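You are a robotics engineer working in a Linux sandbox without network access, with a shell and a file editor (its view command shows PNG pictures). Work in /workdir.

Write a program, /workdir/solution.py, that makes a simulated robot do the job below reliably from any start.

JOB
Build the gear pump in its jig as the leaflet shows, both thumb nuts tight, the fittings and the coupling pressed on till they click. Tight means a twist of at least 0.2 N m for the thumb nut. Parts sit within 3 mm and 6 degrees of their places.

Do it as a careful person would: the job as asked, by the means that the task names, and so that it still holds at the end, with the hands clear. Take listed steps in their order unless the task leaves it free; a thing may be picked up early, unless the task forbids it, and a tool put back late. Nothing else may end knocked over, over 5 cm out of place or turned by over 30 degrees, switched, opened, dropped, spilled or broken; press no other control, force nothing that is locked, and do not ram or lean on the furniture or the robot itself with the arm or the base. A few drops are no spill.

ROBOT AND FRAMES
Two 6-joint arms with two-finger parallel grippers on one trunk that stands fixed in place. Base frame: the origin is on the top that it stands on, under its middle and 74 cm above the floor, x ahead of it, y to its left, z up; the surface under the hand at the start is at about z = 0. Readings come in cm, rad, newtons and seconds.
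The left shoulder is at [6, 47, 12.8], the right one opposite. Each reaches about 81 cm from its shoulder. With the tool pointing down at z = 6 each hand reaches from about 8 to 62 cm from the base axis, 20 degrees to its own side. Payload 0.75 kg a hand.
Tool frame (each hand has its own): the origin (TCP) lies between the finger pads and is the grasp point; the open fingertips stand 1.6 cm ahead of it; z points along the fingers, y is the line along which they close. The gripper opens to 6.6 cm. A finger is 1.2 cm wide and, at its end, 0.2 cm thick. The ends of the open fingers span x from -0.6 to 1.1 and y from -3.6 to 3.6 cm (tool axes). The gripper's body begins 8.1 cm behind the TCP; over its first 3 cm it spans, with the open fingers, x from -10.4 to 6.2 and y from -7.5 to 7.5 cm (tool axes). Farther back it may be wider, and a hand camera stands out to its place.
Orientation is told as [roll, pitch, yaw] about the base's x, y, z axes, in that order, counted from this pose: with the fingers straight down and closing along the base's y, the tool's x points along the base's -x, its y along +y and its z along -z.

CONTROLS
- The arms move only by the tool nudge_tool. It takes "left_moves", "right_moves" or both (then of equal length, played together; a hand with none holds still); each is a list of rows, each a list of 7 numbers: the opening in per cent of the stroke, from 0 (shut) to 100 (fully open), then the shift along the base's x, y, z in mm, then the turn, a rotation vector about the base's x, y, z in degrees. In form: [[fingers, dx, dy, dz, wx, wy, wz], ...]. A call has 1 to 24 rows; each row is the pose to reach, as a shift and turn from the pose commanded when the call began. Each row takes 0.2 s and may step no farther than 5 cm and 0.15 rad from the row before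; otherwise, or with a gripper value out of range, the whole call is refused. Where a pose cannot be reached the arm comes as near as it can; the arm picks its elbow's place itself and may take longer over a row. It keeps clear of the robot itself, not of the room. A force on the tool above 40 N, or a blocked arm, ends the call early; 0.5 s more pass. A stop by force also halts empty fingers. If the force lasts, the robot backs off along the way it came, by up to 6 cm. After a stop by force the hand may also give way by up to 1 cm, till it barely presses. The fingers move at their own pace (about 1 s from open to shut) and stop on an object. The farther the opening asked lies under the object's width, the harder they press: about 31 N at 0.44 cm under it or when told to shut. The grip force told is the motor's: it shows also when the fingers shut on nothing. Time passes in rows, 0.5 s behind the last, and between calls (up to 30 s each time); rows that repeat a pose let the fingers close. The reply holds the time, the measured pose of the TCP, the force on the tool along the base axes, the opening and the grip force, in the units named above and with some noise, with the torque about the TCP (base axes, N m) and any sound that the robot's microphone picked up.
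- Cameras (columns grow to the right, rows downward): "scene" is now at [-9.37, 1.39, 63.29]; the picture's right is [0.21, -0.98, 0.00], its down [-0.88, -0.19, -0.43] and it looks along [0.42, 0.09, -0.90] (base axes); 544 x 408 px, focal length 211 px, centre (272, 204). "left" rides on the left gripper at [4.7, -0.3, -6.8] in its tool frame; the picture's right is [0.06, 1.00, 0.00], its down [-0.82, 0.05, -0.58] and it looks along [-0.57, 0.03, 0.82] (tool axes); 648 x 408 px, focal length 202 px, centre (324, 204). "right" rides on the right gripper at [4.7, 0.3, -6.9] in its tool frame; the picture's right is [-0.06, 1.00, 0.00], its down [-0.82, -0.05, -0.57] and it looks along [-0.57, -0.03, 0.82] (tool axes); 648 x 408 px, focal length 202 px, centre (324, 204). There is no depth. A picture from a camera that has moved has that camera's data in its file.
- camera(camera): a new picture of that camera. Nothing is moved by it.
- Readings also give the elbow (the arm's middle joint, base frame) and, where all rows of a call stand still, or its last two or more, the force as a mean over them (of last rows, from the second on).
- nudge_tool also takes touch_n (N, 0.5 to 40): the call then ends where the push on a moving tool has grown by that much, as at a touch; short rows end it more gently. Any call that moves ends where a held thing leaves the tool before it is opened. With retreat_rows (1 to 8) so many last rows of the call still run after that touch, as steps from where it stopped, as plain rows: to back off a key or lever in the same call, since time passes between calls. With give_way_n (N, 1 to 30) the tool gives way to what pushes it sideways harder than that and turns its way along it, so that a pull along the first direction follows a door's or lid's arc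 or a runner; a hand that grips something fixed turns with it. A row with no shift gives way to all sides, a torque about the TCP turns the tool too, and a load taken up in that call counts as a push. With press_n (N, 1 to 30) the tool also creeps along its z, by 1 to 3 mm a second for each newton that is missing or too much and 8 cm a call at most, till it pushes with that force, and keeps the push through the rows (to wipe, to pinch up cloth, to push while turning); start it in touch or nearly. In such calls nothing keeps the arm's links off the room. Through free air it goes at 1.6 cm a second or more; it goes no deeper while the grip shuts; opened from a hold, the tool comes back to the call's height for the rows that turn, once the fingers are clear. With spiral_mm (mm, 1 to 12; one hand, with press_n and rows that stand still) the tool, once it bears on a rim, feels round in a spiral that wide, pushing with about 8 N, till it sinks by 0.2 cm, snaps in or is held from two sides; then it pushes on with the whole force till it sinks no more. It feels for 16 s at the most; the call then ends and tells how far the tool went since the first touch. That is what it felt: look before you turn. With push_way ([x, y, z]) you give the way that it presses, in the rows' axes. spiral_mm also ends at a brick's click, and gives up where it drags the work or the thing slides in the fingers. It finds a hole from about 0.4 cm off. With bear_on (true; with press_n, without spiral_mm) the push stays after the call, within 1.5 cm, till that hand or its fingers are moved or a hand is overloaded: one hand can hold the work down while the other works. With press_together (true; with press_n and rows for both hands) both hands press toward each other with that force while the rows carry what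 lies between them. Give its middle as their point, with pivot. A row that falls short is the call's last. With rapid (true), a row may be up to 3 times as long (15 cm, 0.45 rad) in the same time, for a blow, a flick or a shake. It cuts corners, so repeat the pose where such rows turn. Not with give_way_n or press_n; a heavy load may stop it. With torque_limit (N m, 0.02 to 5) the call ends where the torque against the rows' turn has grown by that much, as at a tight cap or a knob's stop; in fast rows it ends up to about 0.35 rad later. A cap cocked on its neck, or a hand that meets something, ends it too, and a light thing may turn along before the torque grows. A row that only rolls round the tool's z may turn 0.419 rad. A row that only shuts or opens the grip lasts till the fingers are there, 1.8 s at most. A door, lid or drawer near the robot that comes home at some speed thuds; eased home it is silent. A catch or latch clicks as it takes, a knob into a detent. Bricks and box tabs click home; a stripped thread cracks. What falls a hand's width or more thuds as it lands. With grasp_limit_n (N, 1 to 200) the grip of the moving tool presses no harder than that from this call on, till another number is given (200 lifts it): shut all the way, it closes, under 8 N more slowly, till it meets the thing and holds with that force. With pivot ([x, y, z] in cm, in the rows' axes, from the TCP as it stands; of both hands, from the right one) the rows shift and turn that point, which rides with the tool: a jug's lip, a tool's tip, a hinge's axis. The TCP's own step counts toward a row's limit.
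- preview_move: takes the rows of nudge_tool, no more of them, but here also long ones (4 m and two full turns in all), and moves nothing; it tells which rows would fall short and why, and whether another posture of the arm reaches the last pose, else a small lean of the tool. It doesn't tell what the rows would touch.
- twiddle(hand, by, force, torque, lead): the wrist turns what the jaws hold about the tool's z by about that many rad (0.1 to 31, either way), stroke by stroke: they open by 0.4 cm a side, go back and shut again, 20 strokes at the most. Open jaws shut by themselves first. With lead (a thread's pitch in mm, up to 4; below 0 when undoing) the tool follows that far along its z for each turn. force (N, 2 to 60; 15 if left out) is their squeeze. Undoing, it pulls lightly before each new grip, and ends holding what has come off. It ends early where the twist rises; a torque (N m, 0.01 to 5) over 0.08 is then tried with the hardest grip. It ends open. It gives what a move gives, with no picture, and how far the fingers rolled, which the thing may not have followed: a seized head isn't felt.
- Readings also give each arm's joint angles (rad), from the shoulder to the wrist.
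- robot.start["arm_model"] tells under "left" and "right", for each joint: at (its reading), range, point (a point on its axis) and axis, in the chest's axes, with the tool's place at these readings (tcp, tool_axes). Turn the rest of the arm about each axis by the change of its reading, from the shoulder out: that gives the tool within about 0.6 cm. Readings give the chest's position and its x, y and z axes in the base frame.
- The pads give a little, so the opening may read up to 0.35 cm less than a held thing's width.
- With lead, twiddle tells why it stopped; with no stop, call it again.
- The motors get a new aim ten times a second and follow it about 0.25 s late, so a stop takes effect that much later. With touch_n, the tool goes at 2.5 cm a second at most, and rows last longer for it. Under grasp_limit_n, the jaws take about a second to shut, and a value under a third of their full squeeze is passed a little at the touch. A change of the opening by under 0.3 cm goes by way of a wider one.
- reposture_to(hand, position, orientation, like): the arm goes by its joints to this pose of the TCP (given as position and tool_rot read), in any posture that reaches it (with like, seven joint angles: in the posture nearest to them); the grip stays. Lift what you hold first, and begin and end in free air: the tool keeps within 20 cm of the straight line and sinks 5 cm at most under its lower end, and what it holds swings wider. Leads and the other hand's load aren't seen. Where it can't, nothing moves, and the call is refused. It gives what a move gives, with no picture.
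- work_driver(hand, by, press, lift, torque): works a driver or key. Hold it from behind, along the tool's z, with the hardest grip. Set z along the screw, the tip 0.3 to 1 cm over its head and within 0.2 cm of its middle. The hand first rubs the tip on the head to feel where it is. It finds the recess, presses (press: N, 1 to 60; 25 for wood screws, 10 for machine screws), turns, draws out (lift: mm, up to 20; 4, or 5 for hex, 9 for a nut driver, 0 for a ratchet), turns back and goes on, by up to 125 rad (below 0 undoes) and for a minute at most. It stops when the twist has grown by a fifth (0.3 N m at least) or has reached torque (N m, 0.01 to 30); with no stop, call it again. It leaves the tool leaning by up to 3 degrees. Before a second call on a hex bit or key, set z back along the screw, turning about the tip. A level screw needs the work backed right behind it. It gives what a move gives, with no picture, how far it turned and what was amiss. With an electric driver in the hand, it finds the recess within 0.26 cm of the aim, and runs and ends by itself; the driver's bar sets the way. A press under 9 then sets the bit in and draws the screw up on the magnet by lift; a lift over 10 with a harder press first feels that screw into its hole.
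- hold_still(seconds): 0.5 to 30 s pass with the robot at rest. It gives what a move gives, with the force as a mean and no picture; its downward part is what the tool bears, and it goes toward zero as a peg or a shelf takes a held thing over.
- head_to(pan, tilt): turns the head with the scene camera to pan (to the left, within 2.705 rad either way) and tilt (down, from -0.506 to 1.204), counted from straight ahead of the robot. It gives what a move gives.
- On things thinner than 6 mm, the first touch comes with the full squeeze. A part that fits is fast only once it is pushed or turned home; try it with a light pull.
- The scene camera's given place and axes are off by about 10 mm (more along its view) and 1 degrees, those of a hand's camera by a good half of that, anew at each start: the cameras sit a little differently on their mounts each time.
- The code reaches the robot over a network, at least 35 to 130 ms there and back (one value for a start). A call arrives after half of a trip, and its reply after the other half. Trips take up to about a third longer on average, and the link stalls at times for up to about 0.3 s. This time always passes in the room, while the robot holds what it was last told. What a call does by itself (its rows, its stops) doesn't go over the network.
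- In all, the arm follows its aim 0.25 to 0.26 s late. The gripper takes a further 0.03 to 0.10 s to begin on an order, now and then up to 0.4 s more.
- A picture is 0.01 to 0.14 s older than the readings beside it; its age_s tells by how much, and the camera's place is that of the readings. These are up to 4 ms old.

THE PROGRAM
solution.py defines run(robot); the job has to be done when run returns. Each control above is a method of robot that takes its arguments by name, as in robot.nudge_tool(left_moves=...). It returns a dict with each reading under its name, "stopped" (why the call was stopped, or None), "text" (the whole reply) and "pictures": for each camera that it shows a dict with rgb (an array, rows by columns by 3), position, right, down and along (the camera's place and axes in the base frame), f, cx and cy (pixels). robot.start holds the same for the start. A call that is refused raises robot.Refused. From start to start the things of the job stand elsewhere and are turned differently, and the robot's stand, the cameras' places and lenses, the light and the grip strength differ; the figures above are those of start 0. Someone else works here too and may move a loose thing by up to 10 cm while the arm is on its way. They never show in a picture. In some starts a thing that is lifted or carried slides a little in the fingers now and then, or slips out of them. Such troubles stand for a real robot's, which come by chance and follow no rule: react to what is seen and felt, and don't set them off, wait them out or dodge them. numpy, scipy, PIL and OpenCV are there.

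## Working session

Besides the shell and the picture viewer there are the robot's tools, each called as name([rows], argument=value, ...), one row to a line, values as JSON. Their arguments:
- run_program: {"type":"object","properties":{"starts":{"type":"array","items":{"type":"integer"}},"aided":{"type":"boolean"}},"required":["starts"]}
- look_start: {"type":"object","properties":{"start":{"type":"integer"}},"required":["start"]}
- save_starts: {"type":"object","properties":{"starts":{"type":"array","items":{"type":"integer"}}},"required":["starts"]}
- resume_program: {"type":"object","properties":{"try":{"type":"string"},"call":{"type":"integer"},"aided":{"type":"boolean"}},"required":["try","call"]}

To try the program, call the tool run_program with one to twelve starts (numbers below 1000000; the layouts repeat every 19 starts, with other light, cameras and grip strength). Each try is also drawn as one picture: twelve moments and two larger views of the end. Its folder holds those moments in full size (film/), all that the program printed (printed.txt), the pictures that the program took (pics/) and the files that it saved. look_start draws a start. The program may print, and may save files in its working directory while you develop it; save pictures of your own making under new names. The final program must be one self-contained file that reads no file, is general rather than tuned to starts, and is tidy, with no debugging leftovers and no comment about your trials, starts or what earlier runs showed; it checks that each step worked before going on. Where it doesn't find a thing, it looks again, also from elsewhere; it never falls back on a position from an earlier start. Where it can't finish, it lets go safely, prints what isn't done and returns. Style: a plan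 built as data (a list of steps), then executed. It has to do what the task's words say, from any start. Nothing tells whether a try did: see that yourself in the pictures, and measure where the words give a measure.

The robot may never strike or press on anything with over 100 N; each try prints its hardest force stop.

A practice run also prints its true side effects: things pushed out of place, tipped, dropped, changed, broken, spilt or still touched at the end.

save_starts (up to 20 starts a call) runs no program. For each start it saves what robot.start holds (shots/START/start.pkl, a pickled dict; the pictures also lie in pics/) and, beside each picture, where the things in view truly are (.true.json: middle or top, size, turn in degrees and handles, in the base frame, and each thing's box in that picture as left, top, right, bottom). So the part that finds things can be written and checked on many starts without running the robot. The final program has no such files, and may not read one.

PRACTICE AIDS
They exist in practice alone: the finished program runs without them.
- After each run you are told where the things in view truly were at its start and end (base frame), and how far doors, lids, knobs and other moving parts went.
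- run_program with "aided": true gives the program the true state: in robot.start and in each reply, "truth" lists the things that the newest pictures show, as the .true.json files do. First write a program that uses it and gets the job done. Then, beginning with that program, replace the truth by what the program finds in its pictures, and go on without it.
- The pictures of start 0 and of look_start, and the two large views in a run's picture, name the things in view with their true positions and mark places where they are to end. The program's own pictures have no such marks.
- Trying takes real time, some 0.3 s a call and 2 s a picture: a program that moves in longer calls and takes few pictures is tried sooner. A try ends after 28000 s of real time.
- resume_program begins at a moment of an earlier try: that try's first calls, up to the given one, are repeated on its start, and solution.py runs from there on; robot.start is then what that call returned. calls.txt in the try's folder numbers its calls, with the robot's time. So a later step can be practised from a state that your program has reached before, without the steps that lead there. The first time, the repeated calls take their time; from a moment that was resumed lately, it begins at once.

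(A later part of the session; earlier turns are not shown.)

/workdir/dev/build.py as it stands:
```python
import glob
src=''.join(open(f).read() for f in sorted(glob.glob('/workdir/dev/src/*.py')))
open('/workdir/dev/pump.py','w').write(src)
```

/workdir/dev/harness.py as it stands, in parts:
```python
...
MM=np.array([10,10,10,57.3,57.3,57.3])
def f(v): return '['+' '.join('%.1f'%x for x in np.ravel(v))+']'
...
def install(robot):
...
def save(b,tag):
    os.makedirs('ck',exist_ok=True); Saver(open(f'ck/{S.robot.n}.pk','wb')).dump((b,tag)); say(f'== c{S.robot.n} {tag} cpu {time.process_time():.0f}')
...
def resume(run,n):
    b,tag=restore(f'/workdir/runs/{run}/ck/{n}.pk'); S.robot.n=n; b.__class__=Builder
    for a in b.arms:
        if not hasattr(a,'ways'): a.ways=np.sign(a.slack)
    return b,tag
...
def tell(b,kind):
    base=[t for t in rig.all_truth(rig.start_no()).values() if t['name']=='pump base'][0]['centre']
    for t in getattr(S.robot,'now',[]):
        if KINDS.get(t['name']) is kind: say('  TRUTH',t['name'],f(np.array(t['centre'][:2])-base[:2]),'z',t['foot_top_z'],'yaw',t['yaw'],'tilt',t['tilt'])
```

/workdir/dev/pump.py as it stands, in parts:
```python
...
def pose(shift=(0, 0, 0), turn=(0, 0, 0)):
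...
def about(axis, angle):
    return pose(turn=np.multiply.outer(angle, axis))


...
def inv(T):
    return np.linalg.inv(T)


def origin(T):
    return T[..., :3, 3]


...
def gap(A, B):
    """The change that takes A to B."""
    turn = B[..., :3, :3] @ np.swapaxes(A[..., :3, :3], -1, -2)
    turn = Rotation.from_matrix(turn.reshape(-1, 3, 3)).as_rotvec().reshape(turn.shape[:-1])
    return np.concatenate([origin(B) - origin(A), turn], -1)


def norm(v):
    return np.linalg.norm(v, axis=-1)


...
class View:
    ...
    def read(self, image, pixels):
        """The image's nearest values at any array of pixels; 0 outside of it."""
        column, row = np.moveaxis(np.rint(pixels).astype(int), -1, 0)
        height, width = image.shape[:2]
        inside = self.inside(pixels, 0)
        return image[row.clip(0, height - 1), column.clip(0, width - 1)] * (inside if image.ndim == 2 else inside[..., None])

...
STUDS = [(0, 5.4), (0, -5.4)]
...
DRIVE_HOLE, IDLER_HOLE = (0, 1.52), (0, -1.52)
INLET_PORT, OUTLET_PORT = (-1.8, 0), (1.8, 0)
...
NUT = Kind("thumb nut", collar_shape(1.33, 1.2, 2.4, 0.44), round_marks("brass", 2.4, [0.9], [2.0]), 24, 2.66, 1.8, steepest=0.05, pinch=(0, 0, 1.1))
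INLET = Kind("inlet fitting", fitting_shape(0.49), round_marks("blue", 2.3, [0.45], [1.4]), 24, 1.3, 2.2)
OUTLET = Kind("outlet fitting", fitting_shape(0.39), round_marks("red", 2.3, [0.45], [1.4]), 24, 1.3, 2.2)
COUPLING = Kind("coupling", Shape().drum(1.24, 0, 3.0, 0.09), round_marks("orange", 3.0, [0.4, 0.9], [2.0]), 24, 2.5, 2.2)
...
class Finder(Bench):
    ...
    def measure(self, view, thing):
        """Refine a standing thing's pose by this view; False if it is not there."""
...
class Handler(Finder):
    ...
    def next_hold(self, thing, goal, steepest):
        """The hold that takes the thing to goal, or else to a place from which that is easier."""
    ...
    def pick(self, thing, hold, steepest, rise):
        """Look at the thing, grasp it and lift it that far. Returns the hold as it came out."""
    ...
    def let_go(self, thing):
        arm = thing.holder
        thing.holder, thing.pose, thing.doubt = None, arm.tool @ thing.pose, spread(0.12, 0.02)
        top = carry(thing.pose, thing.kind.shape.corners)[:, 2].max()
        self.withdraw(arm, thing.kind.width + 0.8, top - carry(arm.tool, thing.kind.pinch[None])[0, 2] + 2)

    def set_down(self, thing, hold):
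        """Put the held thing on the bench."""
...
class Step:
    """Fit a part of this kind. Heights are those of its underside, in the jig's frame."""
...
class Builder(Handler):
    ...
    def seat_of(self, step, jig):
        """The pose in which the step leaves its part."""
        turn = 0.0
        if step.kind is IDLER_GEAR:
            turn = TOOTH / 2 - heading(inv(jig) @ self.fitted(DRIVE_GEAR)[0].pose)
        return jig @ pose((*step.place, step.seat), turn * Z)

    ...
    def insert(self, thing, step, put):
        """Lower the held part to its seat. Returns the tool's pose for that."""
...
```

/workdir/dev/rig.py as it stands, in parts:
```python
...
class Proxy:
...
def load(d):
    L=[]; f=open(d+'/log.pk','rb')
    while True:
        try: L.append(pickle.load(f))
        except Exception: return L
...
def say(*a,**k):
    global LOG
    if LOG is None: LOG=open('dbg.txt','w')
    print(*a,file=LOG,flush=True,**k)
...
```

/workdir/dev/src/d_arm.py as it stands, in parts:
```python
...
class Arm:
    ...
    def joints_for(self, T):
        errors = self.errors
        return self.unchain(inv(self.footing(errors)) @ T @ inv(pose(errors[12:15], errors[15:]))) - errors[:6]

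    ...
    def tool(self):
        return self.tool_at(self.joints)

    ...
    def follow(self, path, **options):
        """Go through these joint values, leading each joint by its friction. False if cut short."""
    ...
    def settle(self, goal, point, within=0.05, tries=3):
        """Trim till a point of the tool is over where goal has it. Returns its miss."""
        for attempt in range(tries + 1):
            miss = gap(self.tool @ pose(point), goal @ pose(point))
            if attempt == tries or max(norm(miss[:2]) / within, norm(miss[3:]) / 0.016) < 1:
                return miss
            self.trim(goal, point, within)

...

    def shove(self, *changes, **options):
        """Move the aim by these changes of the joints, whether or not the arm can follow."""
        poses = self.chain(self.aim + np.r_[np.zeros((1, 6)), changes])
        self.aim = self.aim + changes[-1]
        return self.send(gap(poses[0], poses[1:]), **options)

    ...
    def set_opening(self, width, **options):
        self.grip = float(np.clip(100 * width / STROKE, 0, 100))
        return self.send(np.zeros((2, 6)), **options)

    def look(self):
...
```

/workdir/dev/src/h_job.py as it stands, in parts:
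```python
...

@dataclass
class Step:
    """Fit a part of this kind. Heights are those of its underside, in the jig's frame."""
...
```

View /workdir/tmp/a.png

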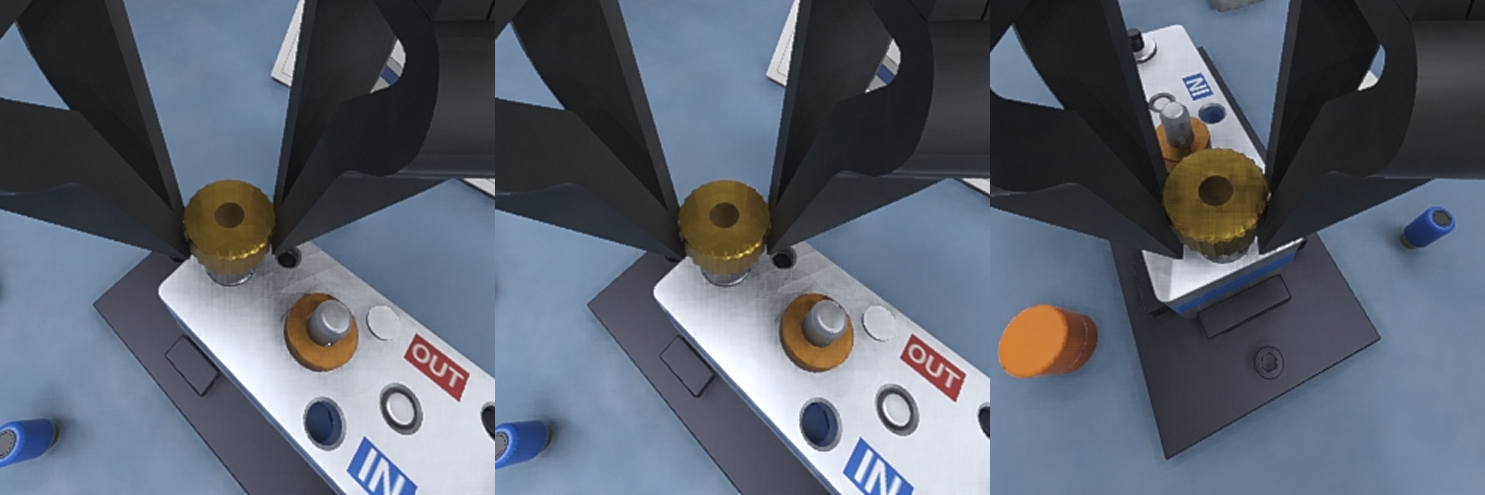

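```bash
cd /workdir; cat > solution.py <<'E'
import sys; sys.path.insert(0,'/workdir/dev')
from harness import *
def roll(arm,to,sink=0.0,**k):
    q=arm.joints; goal=arm.joints_for(pose(-sink*Z)@arm.tool) if sink else q.copy(); goal[5]=to
    return arm.follow(np.linspace(q,goal,int(abs(to-q[5])/0.135)+2)[1:],**k)
def run(robot):
    robot=rig.Proxy(robot); install(robot)
    b,_=resume('017_start16',354)
    step=Step(NUT,STUDS[0],6.7,6.7,6.7); kind=NUT
    thing=next(t for t in b.things if t.kind is kind and not t.fitted); seat=b.seat_of(step,b.jig)
    hold=b.pick(thing,b.next_hold(thing,seat,kind.steepest),kind.steepest,2.5); arm=thing.holder
    target=b.insert(thing,step,hold.put); say('short',round(gap(target,arm.tool)[2],2)); save(b,'on stud')
    def st(tag):
        r=arm.reply; say(robot.n,tag,'foot',f(10*origin(inv(seat)@arm.tool@thing.pose)),'roll',f(arm.joints[5]),'F',r[arm.side+'_wrist_force'],r[arm.side+'_ft_torque'],arm.opening,r['stopped'])
    st('start'); roll(arm,-2.8); st('back')
    for k in range(8):
        ok=roll(arm,2.8,0.2,torque_limit=0.25); st('fwd'); arm.look(); tell(b,NUT)
        if not ok: break
        arm.set_opening(3.4); roll(arm,-2.8); st('back'); arm.set_opening(0)
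    save(b,'end'); print('ok')
E
```

```text
(no output)
```

resume_program(try="017_start16", call=354, aided=true)

```text
start 16: the program ran to its end; ended at 641 s after 55 calls; force stops 2, the hardest at 40 N; side effects: none; picture: runs/019_start16/film.png
truly, at the start (base frame, cm): idler axle middle [12.6, 35.6, 1.9], turned 56.0 degrees; drive gear middle [30.6, 32.3, 3.1], turned -155.0 degrees; idler gear middle [6.8, 11.8, 0.7], turned -101.0 degrees; gear housing middle [25.4, 19.3, 0.8], turned -91.0 degrees; pump cover middle [35.4, 14.3, 0.6], turned -121.0 degrees; flanged bush middle [23.1, -20.8, 1.0], turned -24.0 degrees; small washer middle [13.0, -5.5, 1.4], turned -91.0 degrees; small washer middle [13.0, -10.7, 1.4], turned -91.0 degrees; inlet fitting middle [17.0, 1.8, 1.6], turned 84.0 degrees; outlet fitting middle [26.9, -37.4, 1.6], turned 104.0 degrees; thumb nut middle [28.7, -23.3, 1.2], turned -146.0 degrees; thumb nut middle [9.0, -26.1, 1.2], turned 140.0 degrees; drive coupling middle [34.4, -0.7, 1.5], turned 37.0 degrees; pump base middle [26.5, -6.0, 3.8], turned -90.0 degrees; pump leaflet middle [52.9, -10.4, 13.3], turned -91.0 degrees; shaft block middle [16.7, 18.4, 0.9], turned -96.0 degrees
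truly, at the end (base frame, cm): dowel middle [28.0, -2.1, 3.6], turned -56.0 degrees; idler axle middle [26.4, -7.6, 3.7], turned -101.0 degrees; drive gear middle [26.4, -4.5, 5.0], turned 179.0 degrees; gear housing middle [26.4, -6.1, 3.8], turned -89.0 degrees; pump cover middle [26.4, -6.1, 5.1], turned -89.0 degrees; flanged bush middle [26.4, -4.5, 5.7], turned -140.0 degrees; small washer middle [26.4, -0.6, 5.9], turned -58.0 degrees; small washer middle [26.4, -11.4, 5.9], turned -34.0 degrees; inlet fitting middle [17.0, 1.8, 1.6], turned 84.0 degrees; outlet fitting middle [26.9, -37.4, 1.6], turned 104.0 degrees; thumb nut middle [39.4, 4.6, 1.2], turned 1.0 degrees; thumb nut middle [9.0, -26.1, 1.2], turned 140.0 degrees; drive coupling middle [34.4, -0.7, 1.5], turned 37.0 degrees; pump base middle [26.5, -6.0, 3.8], turned -90.0 degrees; ribbed rest middle [13.0, -8.2, 0.6], turned -91.0 degrees; shaft block middle [16.7, 18.7, 0.9], turned -95.0 degrees
ok
```

```bash
cd /workdir; cat runs/019*/dbg.txt | cut -c1-300 | sed -n '/c36[4-9]/,$p' | grep -v -- "-17.5"
```

```text
  c365 line [0.1 1.6 -0.5 -0.3 -0.1 0.2] z 9.14 F [7.6 17.3 0.7] w 2.52
  #3 c366 fit thumb nut [0.0 -0.0 0.0 -0.6 0.3 0.0] sup 0.83 n106 merit 1.08 sd [0.2 0.3 0.4 0.5 0.5 4.2]
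  #4 c366 fit jig [-0.5 -0.5 -1.1 0.0 -0.5 0.0] sup 0.89 n216
  c367 lower [0.7 -0.7 0.4 -0.8 0.8 0.1] z 7.13 F [6.8 18.6 0.5] w 2.52
  #5 c368 fit thumb nut [-0.1 -0.1 0.0 -0.2 0.1 -0.0] sup 0.86 n106 merit 1.05 sd [0.2 0.2 0.4 0.4 0.4 4.2]
  #6 c368 fit jig [-0.6 -0.5 -1.0 -0.0 -0.5 0.0] sup 0.88 n214
  c371 settle [-0.7 -0.3 -5.7 -0.5 -0.9 -0.1]
  c377 lower [-0.1 -0.5 1.0 0.2 1.2 0.3] z 6.71 F [0.1 2.3 8.0] w 2.52
  c380 lower [-0.1 -0.4 2.5 0.2 1.2 0.4] z 6.71 F [0.7 0.5 8.6] w 2.52
short 0.1
== c380 on stud cpu 4
380 start foot [-1.2 -0.9 0.1] roll [0.0] F [0.7, 0.5, 8.6] [-0.16, -0.03, 0.03] 2.52 None
  c381 ! {'stopped': 'stopped in row 14 (right hand): the held thing left the tool; the commanded pose is now the measured one', 'stopped in row 14 (right hand)': 'the held thing left the tool; the commanded pose is now the measured one'}
381 back foot [14.6 -12.4 -0.3] roll [-1.4] F [4.2, 10.6, 3.0] [-0.2, 0.17, 0.0] 0.0 stopped in row 14 (right hand): the held thing left the tool; the commanded pose is now the measured one
383 fwd foot [12.0 -15.2 -13.4] roll [2.8] F [1.4, 3.2, 0.2] [0.04, -0.02, 0.08] 0.0 None
  TRUTH thumb nut [12.9 10.6] z [0.0, 2.4] yaw 1.0 tilt 180
  c385 open 3.4 -> 3.38 0.1N
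387 back foot [17.1 -16.8 -11.7] roll [-2.8] F [-3.9, -13.7, -3.9] [0.25, -0.2, -0.04] 3.37 None
  c388 open 0.0 -> 0.0 25.4N
390 fwd foot [12.0 -14.0 -13.8] roll [2.8] F [-0.3, -0.5, 0.9] [-0.02, -0.05, 0.03] 0.0 None
  TRUTH thumb nut [12.9 10.6] z [0.0, 2.4] yaw 1.0 tilt 180
  c392 open 3.4 -> 3.34 0.0N
  c393 ! {'stopped': 'stopped in row 21 (right hand): the force on the tool passed its limit at 40 N (the readings are from after the stop); the commanded pose is now the measured one', 'stopped in row 21 (right hand)': 'the force on the tool passed its limit at 40 N (the readings are from after the
393 back foot [21.2 -6.7 -14.2] roll [0.4] F [-1.4, -4.4, -2.0] [0.15, -0.18, -0.04] 3.48 stopped in row 21 (right hand): the force on the tool passed its limit at 40 N (the readings are from after the stop); the commanded pose is now the measured one
  c394 open 0.0 -> 0.0 25.7N
395 fwd foot [17.1 -9.2 -18.9] roll [2.8] F [-8.6, -15.8, 1.0] [0.2, 0.01, 0.03] 0.0 None
  TRUTH thumb nut [12.9 10.6] z [0.0, 2.4] yaw 1.0 tilt 180
  c397 open 3.4 -> 3.34 0.0N
399 back foot [36.4 -12.6 -16.9] roll [-2.8] F [3.5, -9.0, 0.6] [0.44, -0.26, -0.23] 3.34 None
  c400 open 0.0 -> 0.0 22.8N
402 fwd foot [16.8 -8.8 -19.1] roll [2.8] F [-8.2, -14.3, 3.9] [0.17, -0.06, 0.08] 0.0 None
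  TRUTH thumb nut [12.9 10.6] z [0.0, 2.4] yaw 1.0 tilt 180
  c404 open 3.4 -> 3.36 0.1N
406 back foot [-18.5 20.6 -8.0] roll [-2.8] F [-16.9, 12.4, 8.1] [0.64, 0.15, -0.04] 3.0 None
  c407 open 0.0 -> 0.0 25.0N
  c408 ! {'stopped': 'stopped in row 12 (right hand): the force on the tool passed its limit at 40 N (the readings are from after the stop); the commanded pose is now the measured one', 'stopped in row 12 (right hand)': 'the force on the tool passed its limit at 40 N (the readings are from after the
408 fwd foot [3.0 16.3 -11.2] roll [-1.4] F [2.2, 5.2, 1.1] [0.27, -0.05, -0.04] 0.0 stopped in row 12 (right hand): the force on the tool passed its limit at 40 N (the readings are from after the stop); the commanded pose is now the measured one
  TRUTH thumb nut [12.9 10.6] z [0.0, 2.4] yaw 1.0 tilt 180
== c409 end cpu 5
```

```bash
cd /workdir; python - <<'E'
import sys; sys.path.insert(0,'dev'); import rig,numpy as np
L=rig.load('runs/019_start16')
for n in (377,378,379,380,381,382,383,386,387):
    name,kw,r,_=L[n-354]; m=kw.get('right_moves',[[0]])
    print(n,len(m),np.round(m[0],1),np.round(m[-1],1),r['t'],r['right_position'],r['right_tool_rot'],r['right_joint angles'])
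print(L[381-354][2]['text'][-600:])
E
```

```text
377 1 [ 0.  -0.2 -0.6  7.   0.4 -0.2  0.1] [ 0.  -0.2 -0.6  7.   0.4 -0.2  0.1] 555.0 [26.85, -1.08, 9.14] [-0.012, 0.016, 1.112] [1.148, 0.574, 0.0, 1.185, -0.01, 1.398, 0.038]
378 2 [ 0.   0.   0.  -1.7 -0.1  0.1  0. ] [ 0.   0.   0.  -2.5 -0.2  0.1  0. ] 556.0 [26.86, -1.08, 9.14] [-0.012, 0.016, 1.112] [1.148, 0.574, 0.0, 1.185, -0.01, 1.398, 0.037]
379 2 [ 0.   0.   0.  -2.1 -0.2  0.1  0. ] [ 0.   0.   0.  -3.  -0.2  0.1  0. ] 557.0 [26.86, -1.08, 9.14] [-0.012, 0.016, 1.114] [1.148, 0.574, 0.0, 1.185, -0.01, 1.398, 0.037]
380 1 [ 0.   0.1 -0.1  5.5  0.4 -0.2  0.1] [ 0.   0.1 -0.1  5.5  0.4 -0.2  0.1] 557.8 [26.86, -1.08, 9.14] [-0.011, 0.016, 1.114] [1.148, 0.574, 0.0, 1.185, -0.01, 1.398, 0.037]
381 22 [ 0.   0.   0.   0.  -0.1  0.3  7.4] [  0.    0.    0.    0.   -2.9   5.6 162.4] 561.0 [28.45, -2.04, 9.13] [0.052, 0.042, 2.567] [1.122, 0.599, 0.0, 1.147, -0.035, 1.454, -1.44]
382 24 [ 0.   0.  -0.  -0.1  0.1 -0.5 -7.7] [  0.   -0.6  -1.3 -13.1  -0.6  13.4 177.2] 566.5 [28.4, -2.2, 8.49] [-0.107, -0.054, -0.621] [1.121, 0.644, 0.0, 1.093, -0.035, 1.52, 1.747]
383 8 [ 0.  -0.  -0.  -0.1 -0.  -0.6 -7.6] [  0.   -0.   -0.   -0.5  -0.1  -5.2 -60.5] 568.6 [28.23, -2.19, 7.84] [-0.023, -0.112, -1.679] [1.117, 0.644, 0.0, 1.112, -0.016, 1.497, 2.798]
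386 24 [51.5  0.  -0.  -0.   0.   0.7  8. ] [  51.5    0.    -0.    -0.    -0.3  -15.  -175.6] 575.5 [28.14, -1.95, 7.5] [-0.014, 0.103, 1.515] [1.134, 0.637, 0.0, 1.136, -0.052, 1.461, -0.375]
387 18 [51.5  0.   0.   0.   0.   0.7  7.6] [ 51.5   0.    0.    0.    0.2  11.7 137.1] 579.7 [28.72, -2.38, 8.0] [0.052, -0.08, -2.381] [1.108, 0.628, 0.0, 1.133, -0.023, 1.473, -2.794]
.38]
right_position: [28.45, -2.04, 9.13]
right_tool_rot: [0.052, 0.042, 2.567]
right_wrist_force: [4.2, 10.6, 3.0]
right_ft_torque: [-0.2, 0.17, 0.0]
right_gripper_width: 0.0
right_finger_force: 24.8
right_joint angles: [1.122, 0.599, 0.0, 1.147, -0.035, 1.454, -1.44]
right_elbow: [15.43, -27.1, 33.96]
right joints allow a turn about the tool's z of: [4.363, -1.571]
chest position: [0.01, 0.02, 12.8]
chest axes: [[1.0, 0.0, 0.0], [0.0, 1.0, 0.0], [0.0, 0.0, 1.0]]
head pan, tilt: [0.0, 1.1]
stopped in row 14 (right hand): the held thing left the tool; the commanded pose is now the measured one
```

```bash
cd /workdir; cat > solution.py <<'E'
import sys; sys.path.insert(0,'/workdir/dev')
from harness import *
def roll(arm,to,sink=0.0,**k):
    q=arm.joints; goal=arm.joints_for(pose(-sink*Z)@arm.tool) if sink else q.copy(); goal[5]=to
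    return arm.follow(np.linspace(q,goal,int(abs(to-q[5])/0.135)+2)[1:],**k)
def run(robot):
    robot=rig.Proxy(robot); install(robot)
    b,_=resume('019_start16',380)
    step=Step(NUT,STUDS[0],6.7,6.7,6.7); kind=NUT; seat=b.seat_of(step,b.jig)
    thing=next(t for t in b.things if t.holder); arm=thing.holder
    def st(tag):
        r=arm.reply; say(robot.n,tag,'foot',f(10*origin(inv(seat)@arm.tool@thing.pose)),'roll',f(arm.joints[5]),'F',r[arm.side+'_wrist_force'],r[arm.side+'_ft_torque'],arm.opening,r['stopped'],end=' ')
        arm.look()
        say([(t['centre'],t['foot_top_z'],t['yaw'],t['tilt']) for t in robot.now if t['name'] in('thumb nut','pump base') and t['centre'][0]>20])
    st('start')
    for k in range(7):
        ok=roll(arm,arm.joints[5]-0.26); st('back')
        if not ok or norm(origin(inv(seat)@arm.tool@thing.pose)[:2])>.6: break
    print('ok')
E
```

```text
(no output)
```

resume_program(try="019_start16", call=380, aided=true)

```text
start 16: the program ran to its end; ended at 561 s after 7 calls; force stops 0; side effects: gp nut0 is still touched; picture: runs/020_start16/film.png
truly, at the start (base frame, cm): idler axle middle [12.6, 35.6, 1.9], turned 56.0 degrees; drive gear middle [30.6, 32.3, 3.1], turned -155.0 degrees; idler gear middle [6.8, 11.8, 0.7], turned -101.0 degrees; gear housing middle [25.4, 19.3, 0.8], turned -91.0 degrees; pump cover middle [35.4, 14.3, 0.6], turned -121.0 degrees; flanged bush middle [23.1, -20.8, 1.0], turned -24.0 degrees; small washer middle [13.0, -5.5, 1.4], turned -91.0 degrees; small washer middle [13.0, -10.7, 1.4], turned -91.0 degrees; inlet fitting middle [17.0, 1.8, 1.6], turned 84.0 degrees; outlet fitting middle [26.9, -37.4, 1.6], turned 104.0 degrees; thumb nut middle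 [28.7, -23.3, 1.2], turned -146.0 degrees; thumb nut middle [9.0, -26.1, 1.2], turned 140.0 degrees; drive coupling middle [34.4, -0.7, 1.5], turned 37.0 degrees; pump base middle [26.5, -6.0, 3.8], turned -90.0 degrees; pump leaflet middle [52.9, -10.4, 13.3], turned -91.0 degrees; shaft block middle [16.7, 18.4, 0.9], turned -96.0 degrees
truly, at the end (base frame, cm): dowel middle [28.1, -2.0, 3.6], turned -61.0 degrees; idler axle middle [26.5, -7.5, 3.7], turned -99.0 degrees; drive gear middle [26.5, -4.4, 5.0], turned -178.0 degrees; gear housing middle [26.5, -6.0, 3.8], turned -89.0 degrees; pump cover middle [26.4, -6.0, 5.1], turned -89.0 degrees; flanged bush middle [26.5, -4.4, 5.7], turned -23.0 degrees; small washer middle [26.5, -0.6, 5.9], turned -27.0 degrees; small washer middle [26.6, -11.3, 5.9], turned -36.0 degrees; inlet fitting middle [17.0, 1.8, 1.6], turned 84.0 degrees; outlet fitting middle [26.9, -37.4, 1.6], turned 104.0 degrees; thumb nut middle [26.5, -0.5, 7.9], turned -128.0 degrees; thumb nut middle [9.0, -26.1, 1.2], turned 140.0 degrees; drive coupling middle [34.4, -0.7, 1.5], turned 37.0 degrees; pump base middle [26.5, -5.9, 3.8], turned -90.0 degrees; ribbed rest middle [13.0, -8.2, 0.6], turned -91.0 degrees; shaft block middle [16.7, 18.7, 0.9], turned -95.0 degrees
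ok
```

```bash
cd /workdir; cat runs/020*/dbg.txt | cut -c1-300
```

```text
380 start foot [-1.2 -0.9 0.1] roll [0.0] F [0.7, 0.5, 8.6] [-0.16, -0.03, 0.03] 2.52 None [([26.5, -0.6, 7.9], [6.7, 9.1], -131.0, 0), ([26.5, -6.0, 3.8], [0.8, 6.7], -90.0, 0)]
382 back foot [-1.5 -2.3 0.2] roll [-0.2] F [-3.4, -7.3, 4.6] [0.03, -0.15, -0.46] 2.56 None [([26.5, -0.6, 7.9], [6.7, 9.1], -128.0, 0), ([26.5, -6.0, 3.8], [0.8, 6.7], -90.0, 0)]
384 back foot [-1.0 -5.2 -0.0] roll [-0.5] F [-8.5, -19.1, 1.8] [0.25, -0.36, -0.29] 2.48 None [([26.5, -0.6, 7.9], [6.7, 9.1], -128.0, 0), ([26.5, -6.0, 3.8], [0.8, 6.7], -90.0, 0)]
386 back foot [0.4 -7.8 -0.2] roll [-0.7] F [-5.2, -15.1, 6.7] [0.2, -0.24, -0.39] 2.39 None [([26.5, -0.5, 7.9], [6.7, 9.1], -128.0, 0), ([26.5, -5.9, 3.8], [0.8, 6.8], -90.0, 0)]
```

```bash
cd /workdir; python - <<'E'
s=open('solution.py').read()
a=s.index("    for k in range(7):")
s=s[:a]+'''    for k in range(8):
        ok=roll(arm,2.8,0.1 if k==0 else 0.2,torque_limit=0.2); st('fwd')
        if not ok or norm(origin(inv(seat)@arm.tool@thing.pose)[:2])>.6: break
        arm.set_opening(3.4); roll(arm,-2.8); st('back'); arm.set_opening(0)
    save(b,'end'); print('ok')
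'''
open('solution.py','w').write(s)
E
```

```text
(no output)
```

resume_program(try="019_start16", call=380, aided=true)

```text
start 16: the program ran to its end; ended at 690 s after 51 calls; force stops 0; side effects: gp nut0 is still touched; picture: runs/021_start16/film.png
truly, at the start (base frame, cm): idler axle middle [12.6, 35.6, 1.9], turned 56.0 degrees; drive gear middle [30.6, 32.3, 3.1], turned -155.0 degrees; idler gear middle [6.8, 11.8, 0.7], turned -101.0 degrees; gear housing middle [25.4, 19.3, 0.8], turned -91.0 degrees; pump cover middle [35.4, 14.3, 0.6], turned -121.0 degrees; flanged bush middle [23.1, -20.8, 1.0], turned -24.0 degrees; small washer middle [13.0, -5.5, 1.4], turned -91.0 degrees; small washer middle [13.0, -10.7, 1.4], turned -91.0 degrees; inlet fitting middle [17.0, 1.8, 1.6], turned 84.0 degrees; outlet fitting middle [26.9, -37.4, 1.6], turned 104.0 degrees; thumb nut middle [28.7, -23.3, 1.2], turned -146.0 degrees; thumb nut middle [9.0, -26.1, 1.2], turned 140.0 degrees; drive coupling middle [34.4, -0.7, 1.5], turned 37.0 degrees; pump base middle [26.5, -6.0, 3.8], turned -90.0 degrees; pump leaflet middle [52.9, -10.4, 13.3], turned -91.0 degrees; shaft block middle [16.7, 18.4, 0.9], turned -96.0 degrees
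truly, at the end (base frame, cm): dowel middle [28.1, -10.0, 3.6], turned 74.0 degrees; idler axle middle [26.5, -7.6, 3.7], turned -100.0 degrees; drive gear middle [26.4, -4.5, 5.0], turned -179.0 degrees; gear housing middle [26.5, -6.1, 3.8], turned -90.0 degrees; pump cover middle [26.5, -6.1, 5.1], turned -90.0 degrees; flanged bush middle [26.4, -4.6, 5.7], turned -23.0 degrees; small washer middle [26.5, -0.7, 5.8], turned -28.0 degrees; small washer middle [26.5, -11.5, 5.9], turned -37.0 degrees; inlet fitting middle [17.0, 1.8, 1.6], turned 84.0 degrees; outlet fitting middle [26.9, -37.4, 1.6], turned 104.0 degrees; thumb nut middle [26.5, -0.6, 7.2], turned 72.0 degrees; thumb nut middle [9.0, -26.1, 1.2], turned 140.0 degrees; drive coupling middle [34.4, -0.7, 1.5], turned 37.0 degrees; pump base middle [26.5, -6.0, 3.8], turned -90.0 degrees; ribbed rest middle [13.0, -8.2, 0.6], turned -91.0 degrees; shaft block middle [16.7, 18.7, 0.9], turned -95.0 degrees
ok
```

```bash
cd /workdir; cat runs/021*/dbg.txt | cut -c1-300
```

```text
380 start foot [-1.2 -0.9 0.1] roll [0.0] F [0.7, 0.5, 8.6] [-0.16, -0.03, 0.03] 2.52 None [([26.5, -0.6, 7.9], [6.7, 9.1], -131.0, 0), ([26.5, -6.0, 3.8], [0.8, 6.7], -90.0, 0)]
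382 fwd foot [0.3 -1.2 -0.3] roll [2.8] F [-3.6, -9.8, 1.0] [0.35, 0.24, 0.02] 2.56 None [([26.5, -0.6, 7.8], [6.6, 9.0], 70.0, 0), ([26.5, -6.0, 3.8], [0.8, 6.7], -90.0, 0)]
  c384 open 3.4 -> 3.43 0.0N
386 back foot [0.4 -4.5 -6.8] roll [-2.8] F [3.4, 7.8, 3.7] [-0.26, 0.07, -0.05] 3.43 None [([26.5, -0.6, 7.8], [6.6, 9.0], 70.0, 0), ([26.5, -6.0, 3.8], [0.8, 6.7], -90.0, 0)]
  c388 open 0.0 -> 2.58 33.0N
390 fwd foot [-0.7 -3.4 -8.1] roll [2.8] F [-5.8, -12.7, 0.2] [0.33, -0.01, 0.06] 2.58 None [([26.4, -0.6, 7.7], [6.5, 8.9], 109.0, 1), ([26.5, -6.0, 3.8], [0.8, 6.8], -90.0, 0)]
  c392 open 3.4 -> 3.37 0.0N
394 back foot [0.2 -4.0 -7.7] roll [-2.8] F [3.5, 4.1, 2.7] [-0.19, 0.15, -0.04] 3.37 None [([26.5, -0.6, 7.7], [6.5, 8.9], 111.0, 0), ([26.5, -6.0, 3.8], [0.8, 6.7], -90.0, 0)]
  c396 open 0.0 -> 2.54 32.6N
398 fwd foot [-0.1 -4.4 -9.1] roll [2.8] F [-6.7, -13.9, -0.3] [0.33, -0.11, 0.09] 2.55 None [([26.5, -0.6, 7.6], [6.4, 8.8], 157.0, 0), ([26.5, -6.0, 3.8], [0.8, 6.7], -90.0, 0)]
  c400 open 3.4 -> 3.44 0.1N
402 back foot [0.3 -3.9 -10.1] roll [-2.8] F [-1.0, -4.3, -0.3] [0.22, -0.06, 0.01] 3.44 None [([26.5, -0.6, 7.6], [6.4, 8.8], 157.0, 0), ([26.5, -6.0, 3.8], [0.8, 6.7], -90.0, 0)]
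  c404 open 0.0 -> 2.57 32.8N
406 fwd foot [0.2 -3.5 -11.6] roll [2.8] F [-5.5, -11.7, 0.2] [0.33, 0.04, 0.08] 2.51 None [([26.4, -0.6, 7.5], [6.3, 8.7], -164.0, 0), ([26.5, -6.0, 3.8], [0.8, 6.7], -90.0, 0)]
  c408 open 3.4 -> 3.38 0.1N
410 back foot [0.2 -3.6 -12.6] roll [-2.8] F [2.6, 7.3, 3.8] [-0.26, 0.09, -0.01] 3.38 None [([26.5, -0.6, 7.5], [6.3, 8.7], -164.0, 0), ([26.5, -6.0, 3.8], [0.8, 6.7], -90.0, 0)]
  c412 open 0.0 -> 2.44 32.9N
414 fwd foot [-0.6 -3.5 -14.2] roll [2.8] F [-4.9, -10.5, 0.0] [0.36, -0.02, 0.09] 2.43 None [([26.4, -0.6, 7.4], [6.2, 8.6], -124.0, 1), ([26.4, -6.0, 3.8], [0.8, 6.8], -90.0, 1)]
  c416 open 3.4 -> 3.43 0.0N
418 back foot [-0.1 -4.3 -13.6] roll [-2.8] F [-0.8, -3.9, 0.4] [0.08, 0.03, -0.03] 3.43 None [([26.5, -0.6, 7.4], [6.2, 8.6], -124.0, 0), ([26.5, -6.0, 3.8], [0.8, 6.7], -90.0, 0)]
  c420 open 0.0 -> 2.38 33.1N
422 fwd foot [-0.8 -3.7 -15.0] roll [2.8] F [-4.2, -13.0, -0.1] [0.47, 0.04, 0.07] 2.33 None [([26.4, -0.6, 7.3], [6.1, 8.5], -83.0, 1), ([26.4, -6.0, 3.8], [0.8, 6.8], -90.0, 1)]
  c424 open 3.4 -> 3.35 0.2N
426 back foot [0.3 -4.4 -15.3] roll [-2.8] F [-0.6, -2.3, 1.0] [0.06, 0.04, -0.04] 3.35 None [([26.5, -0.6, 7.3], [6.1, 8.5], -83.0, 0), ([26.5, -6.0, 3.8], [0.8, 6.7], -90.0, 0)]
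  c428 open 0.0 -> 2.43 33.0N
  c430 ! {'stopped': 'stopped in row 4 (right hand): the torque grew by the amount asked; the commanded pose is now the measured one', 'stopped in row 4 (right hand)': 'the torque grew by the amount asked; the commanded pose is now the measured one'}
430 fwd foot [0.7 -0.0 -16.5] roll [0.8] F [-1.6, -1.7, -1.0] [-0.23, -0.09, -0.5] 2.42 stopped in row 4 (right hand): the torque grew by the amount asked; the commanded pose is now the measured one [([26.5, -0.6, 7.2], [6.0, 8.4], 71.0, 0), ([26.5, -6.0, 3.8], [0.8, 6.7], -90.0, 0)]
== c431 end cpu 3
```

```bash
cd /workdir; python - <<'E'
p='dev/src/d_arm.py'; s=open(p).read()
s=s.replace('''    def shove(self''','''    def roll(self, goal, angle, **options):
        """Go to the place of goal while the tool rolls to that angle of its joint."""
        joints = self.joints_for(goal)
        joints = self.joints_for(goal @ about(Z, angle - joints[5]))
        return self.follow(np.linspace(self.joints, joints, int(abs(angle - self.joints[5]) / 0.135) + 2)[1:], **options)

    def shove(self''')
open(p,'w').write(s)
p='dev/src/h_job.py'; s=open(p).read()
s+='''
    def screw_on(self, thing, target):
        """Turn the nut that stands on its stud, stroke by stroke, till it is tight."""
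        arm, turned = thing.holder, 0.0
        for _ in range(12):
            start = arm.joints[5]
            free = arm.roll(pose(-LEAD * (SWEEP - start) * Z) @ arm.tool, SWEEP, torque_limit=TIGHT)
            turned += arm.joints[5] - start
            if not free:
                return turned
            goal = pose(-LEAD * turned * Z) @ target
            arm.set_opening(thing.kind.width + 1.1)
            arm.roll(goal, -SWEEP)
            arm.settle(goal @ about(Z, arm.joints[5] - arm.joints_for(goal)[5]), thing.kind.pinch, 0.1, 2)
            arm.set_opening(0)
'''
s=s.replace('''@dataclass
class Step''','''LEAD = 0.0175       # how far a thumb nut sinks for each rad
SWEEP = 2.8         # how far the tool rolls either way
TIGHT = 0.2         # N m


@dataclass
class Step''')
open(p,'w').write(s)
E
python dev/build.py
cat > solution.py <<'E'
import sys; sys.path.insert(0,'/workdir/dev')
from harness import *
def run(robot):
    robot=rig.Proxy(robot); install(robot)
    b,_=resume('021_start16',431)
    thing=next(t for t in b.things if t.holder); b.let_go(thing); thing.fitted=True; thing.pose=b.jig@pose((0,5.4,6))
    steps=[Step(INLET,INLET_PORT,4.9,5.7,5.7),Step(OUTLET,OUTLET_PORT,4.9,5.7,5.7),Step(COUPLING,DRIVE_HOLE,7.0,8.1,8.1),Step(NUT,STUDS[1],6.7,6.7,6.7)]
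    for step in steps:
        kind=step.kind; save(b,kind.name)
        thing=next(t for t in b.things if t.kind is kind and not t.fitted); seat=b.seat_of(step,b.jig)
        try:
            while True:
                hold=b.pick(thing,b.next_hold(thing,seat,kind.steepest),kind.steepest,2.5); arm=thing.holder
                if hold.goal is seat: break
                b.set_down(thing,hold)
            target=b.insert(thing,step,hold.put); say('short',round(gap(target,arm.tool)[2],2)); save(b,'in')
            if kind is NUT:
                say('turned',b.screw_on(thing,target),arm.reply[arm.side+'_ft_torque'],f(gap(target,arm.tool)*MM))
            else:
                bend=arm.bend(4,origin(thing.pose))
                for k in range(6):
                    r=arm.shove(bend); say('press',4*k+4,f(gap(target,arm.tool)*MM),r[arm.side+'_wrist_force'],r['stopped'])
                    if r['stopped'] or 'click' in r['text']: break
                arm.look(); tell(b,kind)
                if not r['stopped']: arm.shove(-(k+1)*bend)
            b.let_go(thing); thing.fitted=True
            b.measure(arm.look(),thing); say('  seat',f(gap(seat,thing.pose)*MM)); tell(b,kind)
            if kind.turns!=12: thing.pose=seat
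        except Trouble as e: say('TROUBLE',e); break
    save(b,'end'); print('ok')
E
```

```text
(no output)
```

resume_program(try="021_start16", call=431, aided=true)

```text
start 16: the program ran to its end; ended at 994 s after 189 calls; force stops 0; side effects: none; picture: runs/022_start16/film.png
truly, at the start (base frame, cm): idler axle middle [12.6, 35.6, 1.9], turned 56.0 degrees; drive gear middle [30.6, 32.3, 3.1], turned -155.0 degrees; idler gear middle [6.8, 11.8, 0.7], turned -101.0 degrees; gear housing middle [25.4, 19.3, 0.8], turned -91.0 degrees; pump cover middle [35.4, 14.3, 0.6], turned -121.0 degrees; flanged bush middle [23.1, -20.8, 1.0], turned -24.0 degrees; small washer middle [13.0, -5.5, 1.4], turned -91.0 degrees; small washer middle [13.0, -10.7, 1.4], turned -91.0 degrees; inlet fitting middle [17.0, 1.8, 1.6], turned 84.0 degrees; outlet fitting middle [26.9, -37.4, 1.6], turned 104.0 degrees; thumb nut middle [28.7, -23.3, 1.2], turned -146.0 degrees; thumb nut middle [9.0, -26.1, 1.2], turned 140.0 degrees; drive coupling middle [34.4, -0.7, 1.5], turned 37.0 degrees; pump base middle [26.5, -6.0, 3.8], turned -90.0 degrees; pump leaflet middle [52.9, -10.4, 13.3], turned -91.0 degrees; shaft block middle [16.7, 18.4, 0.9], turned -96.0 degrees
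truly, at the end (base frame, cm): idler axle middle [26.5, -7.5, 3.7], turned -100.0 degrees; gear housing middle [26.6, -6.0, 3.8], turned -90.0 degrees; pump cover middle [26.6, -6.0, 5.1], turned -90.0 degrees; flanged bush middle [26.6, -4.5, 5.7], turned -23.0 degrees; small washer middle [26.6, -0.5, 5.8], turned -29.0 degrees; small washer middle [26.6, -11.4, 5.8], turned -36.0 degrees; inlet fitting middle [24.8, -6.0, 6.4], turned 54.0 degrees; outlet fitting middle [28.4, -6.0, 6.4], turned -136.0 degrees; thumb nut middle [26.5, -0.5, 7.2], turned 69.0 degrees; thumb nut middle [26.5, -11.3, 7.2], turned -17.0 degrees; drive coupling middle [26.6, -4.4, 8.4], turned -38.0 degrees; pump base middle [26.5, -5.9, 3.8], turned -90.0 degrees; ribbed rest middle [13.0, -8.2, 0.6], turned -91.0 degrees; fitting block middle [16.0, -28.5, 0.9], turned -90.0 degrees; pump leaflet middle [52.9, -10.4, 13.3], turned -91.0 degrees; shaft block middle [16.7, 18.7, 0.9], turned -95.0 degrees
ok
```

```bash
cd /workdir; cat runs/022*/dbg.txt | cut -c1-160 | grep -v " line \| open "
```

```text
== c433 inlet fitting cpu 1
  hold inlet fitting [17.5 2.2 0.0] -> [25.0 -5.7 4.9] right 0.5 lean 0 yaws -105 -135
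  #1 c435 fit inlet fitting [-3.3 -2.4 0.3 -0.0 -0.0 -0.0] sup 1.00 n38 merit 1.23 sd [0.2 0.2 1.4 0.2 0.2 4.0]
  hold inlet fitting [17.2 2.0 0.0] -> [25.0 -5.7 4.9] right 0.5 lean 0 yaws -105 -135
  #2 c438 fit inlet fitting [0.1 -0.1 -0.1 0.0 -0.0 0.0] sup 0.94 n70 merit 1.20 sd [0.1 0.3 0.8 0.2 0.2 4.0]
  c439 settle [0.2 0.6 -5.2 -0.2 -0.2 0.3]
  c440 lower [-0.5 -2.0 -0.3 -0.3 0.4 0.1] z 2.20 F [-0.2 -1.1 3.0] w 3.08
  #3 c445 fit inlet fitting [-0.2 -0.3 -0.1 -0.2 0.0 -0.0] sup 0.85 n45 merit 0.95 sd [0.3 0.3 0.8 0.5 0.5 4.2]
  #4 c445 fit jig [-0.9 -1.3 -0.2 0.5 0.9 0.2] sup 0.84 n479
  c447 lower [0.1 0.1 0.5 0.0 0.3 -0.1] z 6.26 F [0.8 1.1 4.2] w 1.16
  #5 c448 fit inlet fitting [0.1 0.1 -0.0 0.1 -0.1 -0.0] sup 0.80 n44 merit 0.93 sd [0.2 0.3 0.7 0.5 0.4 4.2]
  #6 c448 fit jig [-0.7 -1.2 -0.4 0.5 0.9 0.4] sup 0.87 n381
  c448 settle [0.1 -0.1 -13.4 -0.1 -0.4 0.1]
  c451 lower [0.1 -0.0 0.3 -0.0 0.4 0.0] z 5.26 F [2.6 3.2 3.4] w 1.16
  c452 ! {'heard': 'snap'}
  c456 lower [-0.2 0.1 1.0 -0.2 0.6 -0.2] z 4.83 F [-3.2 -5.3 0.9] w 1.16
short -0.05
== c456 in cpu 3
press 4 [0.2 0.1 -0.5 -0.2 0.6 -0.2] [-1.0, -3.0, 4.4] None
press 8 [0.2 0.1 -0.5 -0.1 0.5 -0.2] [2.1, 4.7, 13.5] None
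press 12 [0.1 0.1 -0.5 -0.2 0.4 -0.1] [3.0, 8.6, 18.8] None
press 16 [0.1 -0.0 -0.5 0.0 0.3 -0.2] [4.6, 11.3, 21.5] None
press 20 [0.1 -0.0 -0.5 0.0 0.3 -0.2] [1.8, 2.5, 20.5] None
press 24 [0.2 -0.0 -0.6 0.0 0.3 -0.2] [4.0, 9.4, 27.4] None
  TRUTH inlet fitting [-1.7 -0.1] z [4.8, 7.9] yaw 55.0 tilt 1
  #7 c467 fit inlet fitting [-0.0 0.0 0.1 -0.9 -0.8 0.0] sup 1.00 n62 merit 1.22 sd [0.3 0.4 1.1 0.6 0.5 1.2]
  seat [-0.2 -1.6 -0.7 -0.4 0.3 -30.3]
  TRUTH inlet fitting [-1.7 -0.1] z [4.8, 7.9] yaw 55.0 tilt 0
== c467 outlet fitting cpu 4
  hold outlet fitting [27.5 -37.2 0.0] -> [28.6 -5.6 4.9] right 0.6 lean 0 yaws -165 -45
  #8 c469 fit outlet fitting [-1.2 0.5 0.4 -0.0 0.0 -0.0] sup 1.00 n38 merit 1.52 sd [0.2 0.2 1.4 0.2 0.2 4.0]
  hold outlet fitting [27.4 -37.2 0.0] -> [28.6 -5.6 4.9] right 0.6 lean 0 yaws -165 -45
  #9 c472 fit outlet fitting [-0.0 0.0 0.5 -0.0 0.1 -0.0] sup 0.98 n66 merit 1.34 sd [0.3 0.2 0.8 0.2 0.2 4.0]
  c473 settle [-0.1 0.4 -6.5 -0.1 0.3 0.2]
  c474 lower [-1.5 -1.3 -0.3 -0.5 0.8 -0.8] z 2.26 F [-1.5 -0.8 0.9] w 3.11
  #10 c479 fit outlet fitting [0.1 -0.1 -0.1 -0.1 -0.0 0.0] sup 0.88 n46 merit 1.00 sd [0.3 0.3 0.8 0.4 0.4 4.2]
  #11 c479 fit jig [-0.3 -1.4 -1.1 0.6 -0.0 0.1] sup 0.95 n398
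  c482 lower [0.0 -1.1 -3.8 -0.9 -0.3 -0.0] z 5.71 F [0.8 0.3 3.3] w 1.21
  #12 c483 fit outlet fitting [-0.0 -0.1 0.0 -0.1 -0.0 0.0] sup 0.89 n44 merit 0.97 sd [0.3 0.3 0.7 0.4 0.4 4.2]
  #13 c483 fit jig [-0.3 -1.5 -0.9 0.6 -0.1 0.0] sup 0.93 n388
  c485 settle [-0.2 0.2 -7.1 0.7 0.4 0.0]
  c487 lower [0.7 0.5 0.2 -0.4 -0.6 0.1] z 5.19 F [2.4 1.7 4.6] w 1.21
  c489 ! {'heard': 'snap'}
  c491 lower [0.8 0.4 1.6 -0.6 -0.6 0.1] z 4.83 F [-1.3 -4.3 2.2] w 1.21
short 0.01
== c491 in cpu 6
press 4 [0.4 0.7 0.1 -0.6 -0.6 0.1] [2.5, 4.9, 13.9] None
press 8 [0.4 0.7 0.1 -0.6 -0.6 0.1] [2.3, 2.8, 11.3] None
press 12 [0.4 0.7 0.1 -0.6 -0.7 0.1] [2.6, 2.4, 12.4] None
press 16 [0.4 0.6 0.1 -0.6 -0.7 -0.1] [3.6, 1.7, 16.8] None
press 20 [0.4 0.6 0.1 -0.6 -0.7 -0.1] [-1.1, -1.7, 17.3] None
press 24 [0.4 0.6 -0.1 -0.6 -0.7 -0.1] [4.9, 8.8, 27.2] None
  TRUTH outlet fitting [1.8 -0.1] z [4.8, 7.9] yaw -135.0 tilt 0
  #14 c502 fit outlet fitting [-0.5 0.2 0.1 -0.6 -0.0 -0.0] sup 0.90 n57 merit 1.27 sd [0.4 0.4 1.1 0.7 0.7 1.2]
  seat [-0.1 -1.4 -1.1 -1.1 0.1 120.8]
  TRUTH outlet fitting [1.8 -0.1] z [4.8, 7.9] yaw -135.0 tilt 0
== c502 coupling cpu 6
  hold coupling [34.5 -0.8 0.0] -> [26.8 -4.1 7.0] right 0.2 lean 0 yaws -165 -90
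  #15 c504 fit coupling [0.9 3.2 -0.2 -0.0 0.1 0.0] sup 0.91 n84 merit 1.54 sd [0.2 0.1 1.1 0.2 0.2 4.0]
  hold coupling [34.6 -0.4 -0.0] -> [26.8 -4.1 7.0] right 0.2 lean 0 yaws -15 -90
  #16 c508 fit coupling [-0.0 -0.1 0.3 -0.0 -0.0 0.0] sup 0.99 n84 merit 1.51 sd [0.2 0.1 0.5 0.2 0.2 4.0]
  c509 settle [0.2 0.9 -7.7 -0.0 0.1 -0.1]
  c510 lower [-0.3 -0.0 0.5 0.0 -0.1 0.2] z 2.26 F [1.8 3.4 4.0] w 4.26
  #17 c515 fit coupling [0.0 -0.7 -0.5 -0.5 0.2 -0.1] sup 0.83 n76 merit 1.28 sd [0.1 0.2 0.5 0.6 0.3 4.2]
  #18 c515 fit jig [-0.5 -1.8 -0.0 0.3 0.5 0.2] sup 0.95 n204
  c517 lower [0.2 0.1 -0.7 -1.7 -0.1 -0.0] z 8.53 F [-2.0 -5.6 0.9] w 2.34
  #19 c518 fit coupling [-0.0 0.0 -0.1 -0.2 -0.0 0.0] sup 0.81 n78 merit 1.26 sd [0.1 0.2 0.5 0.6 0.3 4.2]
  #20 c518 fit jig [-0.5 -1.7 -0.3 0.3 0.5 0.2] sup 0.94 n195
  c521 settle [0.2 0.1 -13.2 2.2 0.0 0.0]
  c527 lower [-0.5 0.6 0.6 -2.6 0.1 -0.1] z 7.69 F [-0.5 -0.5 4.5] w 2.34
  c530 lower [-0.4 0.7 4.4 -3.4 0.4 -0.3] z 7.27 F [-5.2 -12.0 0.6] w 2.34
short 0.26
== c530 in cpu 9
press 4 [-0.1 2.9 2.6 -3.4 0.4 -0.3] [2.0, 1.6, 12.3] None
press 8 [-0.1 2.9 2.5 -3.4 0.3 -0.3] [0.1, -0.3, 11.9] None
  c533 ! {'heard': 'snap'}
press 12 [-0.2 2.8 -0.3 -3.5 0.3 -0.3] [2.0, 2.8, 11.5] None
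press 16 [-0.2 2.6 -1.4 -3.5 0.3 -0.3] [1.7, 1.4, 15.1] None
press 20 [-0.2 2.6 -1.4 -3.5 0.3 -0.4] [-2.4, -6.4, 15.5] None
press 24 [-0.2 2.7 -1.9 -3.5 0.3 -0.4] [0.7, 0.5, 21.2] None
  TRUTH drive coupling [0.0 1.5] z [6.8, 10.0] yaw -37.0 tilt 3
  #21 c541 fit coupling [0.2 0.6 0.4 0.1 -0.3 0.0] sup 0.89 n84 merit 1.43 sd [0.2 0.3 0.8 0.6 0.4 1.1]
  seat [-0.8 -1.7 -1.2 -3.4 -1.6 -75.8]
  TRUTH drive coupling [0.0 1.5] z [6.8, 10.0] yaw -37.0 tilt 3
== c541 thumb nut cpu 9
  hold thumb nut [9.5 -25.8 0.0] -> [26.8 -11.1 6.7] right 0.1 lean 0 yaws -105 -120
  #22 c543 fit thumb nut [-1.0 -1.7 0.3 0.0 0.0 0.0] sup 0.96 n75 merit 1.55 sd [0.1 0.1 0.9 0.3 0.3 4.0]
  hold thumb nut [9.4 -25.9 0.0] -> [26.8 -11.1 6.7] right 0.1 lean 0 yaws -105 -120
  #23 c546 fit thumb nut [0.0 -0.3 0.1 -0.0 0.1 0.0] sup 0.84 n109 merit 1.45 sd [0.1 0.2 0.5 0.3 0.3 4.0]
  c549 settle [-1.0 -0.6 -4.8 -0.4 0.3 0.4]
  c552 lower [-0.6 0.5 0.5 -0.0 -0.0 0.3] z 1.88 F [0.0 1.2 5.6] w 4.44
  #24 c557 fit thumb nut [-0.1 -0.3 0.3 -0.6 0.2 -0.1] sup 0.83 n109 merit 1.09 sd [0.2 0.3 0.4 0.5 0.5 4.2]
  #25 c557 fit jig [-0.7 -0.6 -0.3 0.0 0.6 0.1] sup 0.76 n265
  c559 lower [-1.0 -0.5 -1.0 0.1 -0.0 0.0] z 7.06 F [-1.0 -1.0 1.6] w 2.58
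  #26 c560 fit thumb nut [-0.0 -0.2 0.0 -0.4 0.1 0.1] sup 0.87 n109 merit 1.05 sd [0.2 0.2 0.4 0.4 0.4 4.2]
  #27 c560 fit jig [-0.5 -0.8 -0.2 0.3 0.5 0.1] sup 0.96 n269
  c563 settle [-0.4 -0.6 -3.0 0.2 0.1 -0.1]
  c565 lower [-0.6 0.5 0.6 -0.1 0.1 0.0] z 6.71 F [1.8 5.3 11.8] w 2.57
  c569 lower [0.0 1.0 1.7 0.2 -0.1 -0.0] z 6.67 F [3.1 7.6 12.2] w 2.58
short 0.02
== c569 in cpu 11
  c575 settle [-1.1 -0.8 -10.7 -1.1 -0.5 -0.2]
  c583 settle [0.9 -0.3 -11.2 -0.7 0.5 -0.2]
  c591 settle [-0.1 -0.1 -11.5 -0.6 1.4 -0.2]
  c599 settle [0.6 -0.5 -0.5 0.9 0.0 -0.5]
  c607 settle [0.6 -0.7 -11.4 -0.8 0.8 -0.4]
  c615 settle [0.1 -0.1 0.4 1.1 -0.0 -0.3]
  c617 ! {'stopped': 'stopped in row 19 (right hand): the torque grew by the amount asked; the commanded pose is now the measured one', 'stopped in row 19 (righ
turned 33.35510843256165 [0.2, -0.16, -0.2] [-0.3 1.1 -6.6 1.0 0.3 21.8]
  #28 c620 fit thumb nut [-0.2 -0.6 1.5 0.1 -0.7 -0.0] sup 0.78 n109 merit 1.38 sd [0.3 0.4 0.7 0.6 0.7 1.2]
  seat [-0.6 -0.3 -5.7 1.1 0.4 6.5]
  TRUTH thumb nut [0.0 5.5] z [6.0, 8.4] yaw 69.0 tilt 0
  TRUTH thumb nut [0.0 -5.3] z [6.0, 8.4] yaw -17.0 tilt 0
== c620 end cpu 13
```

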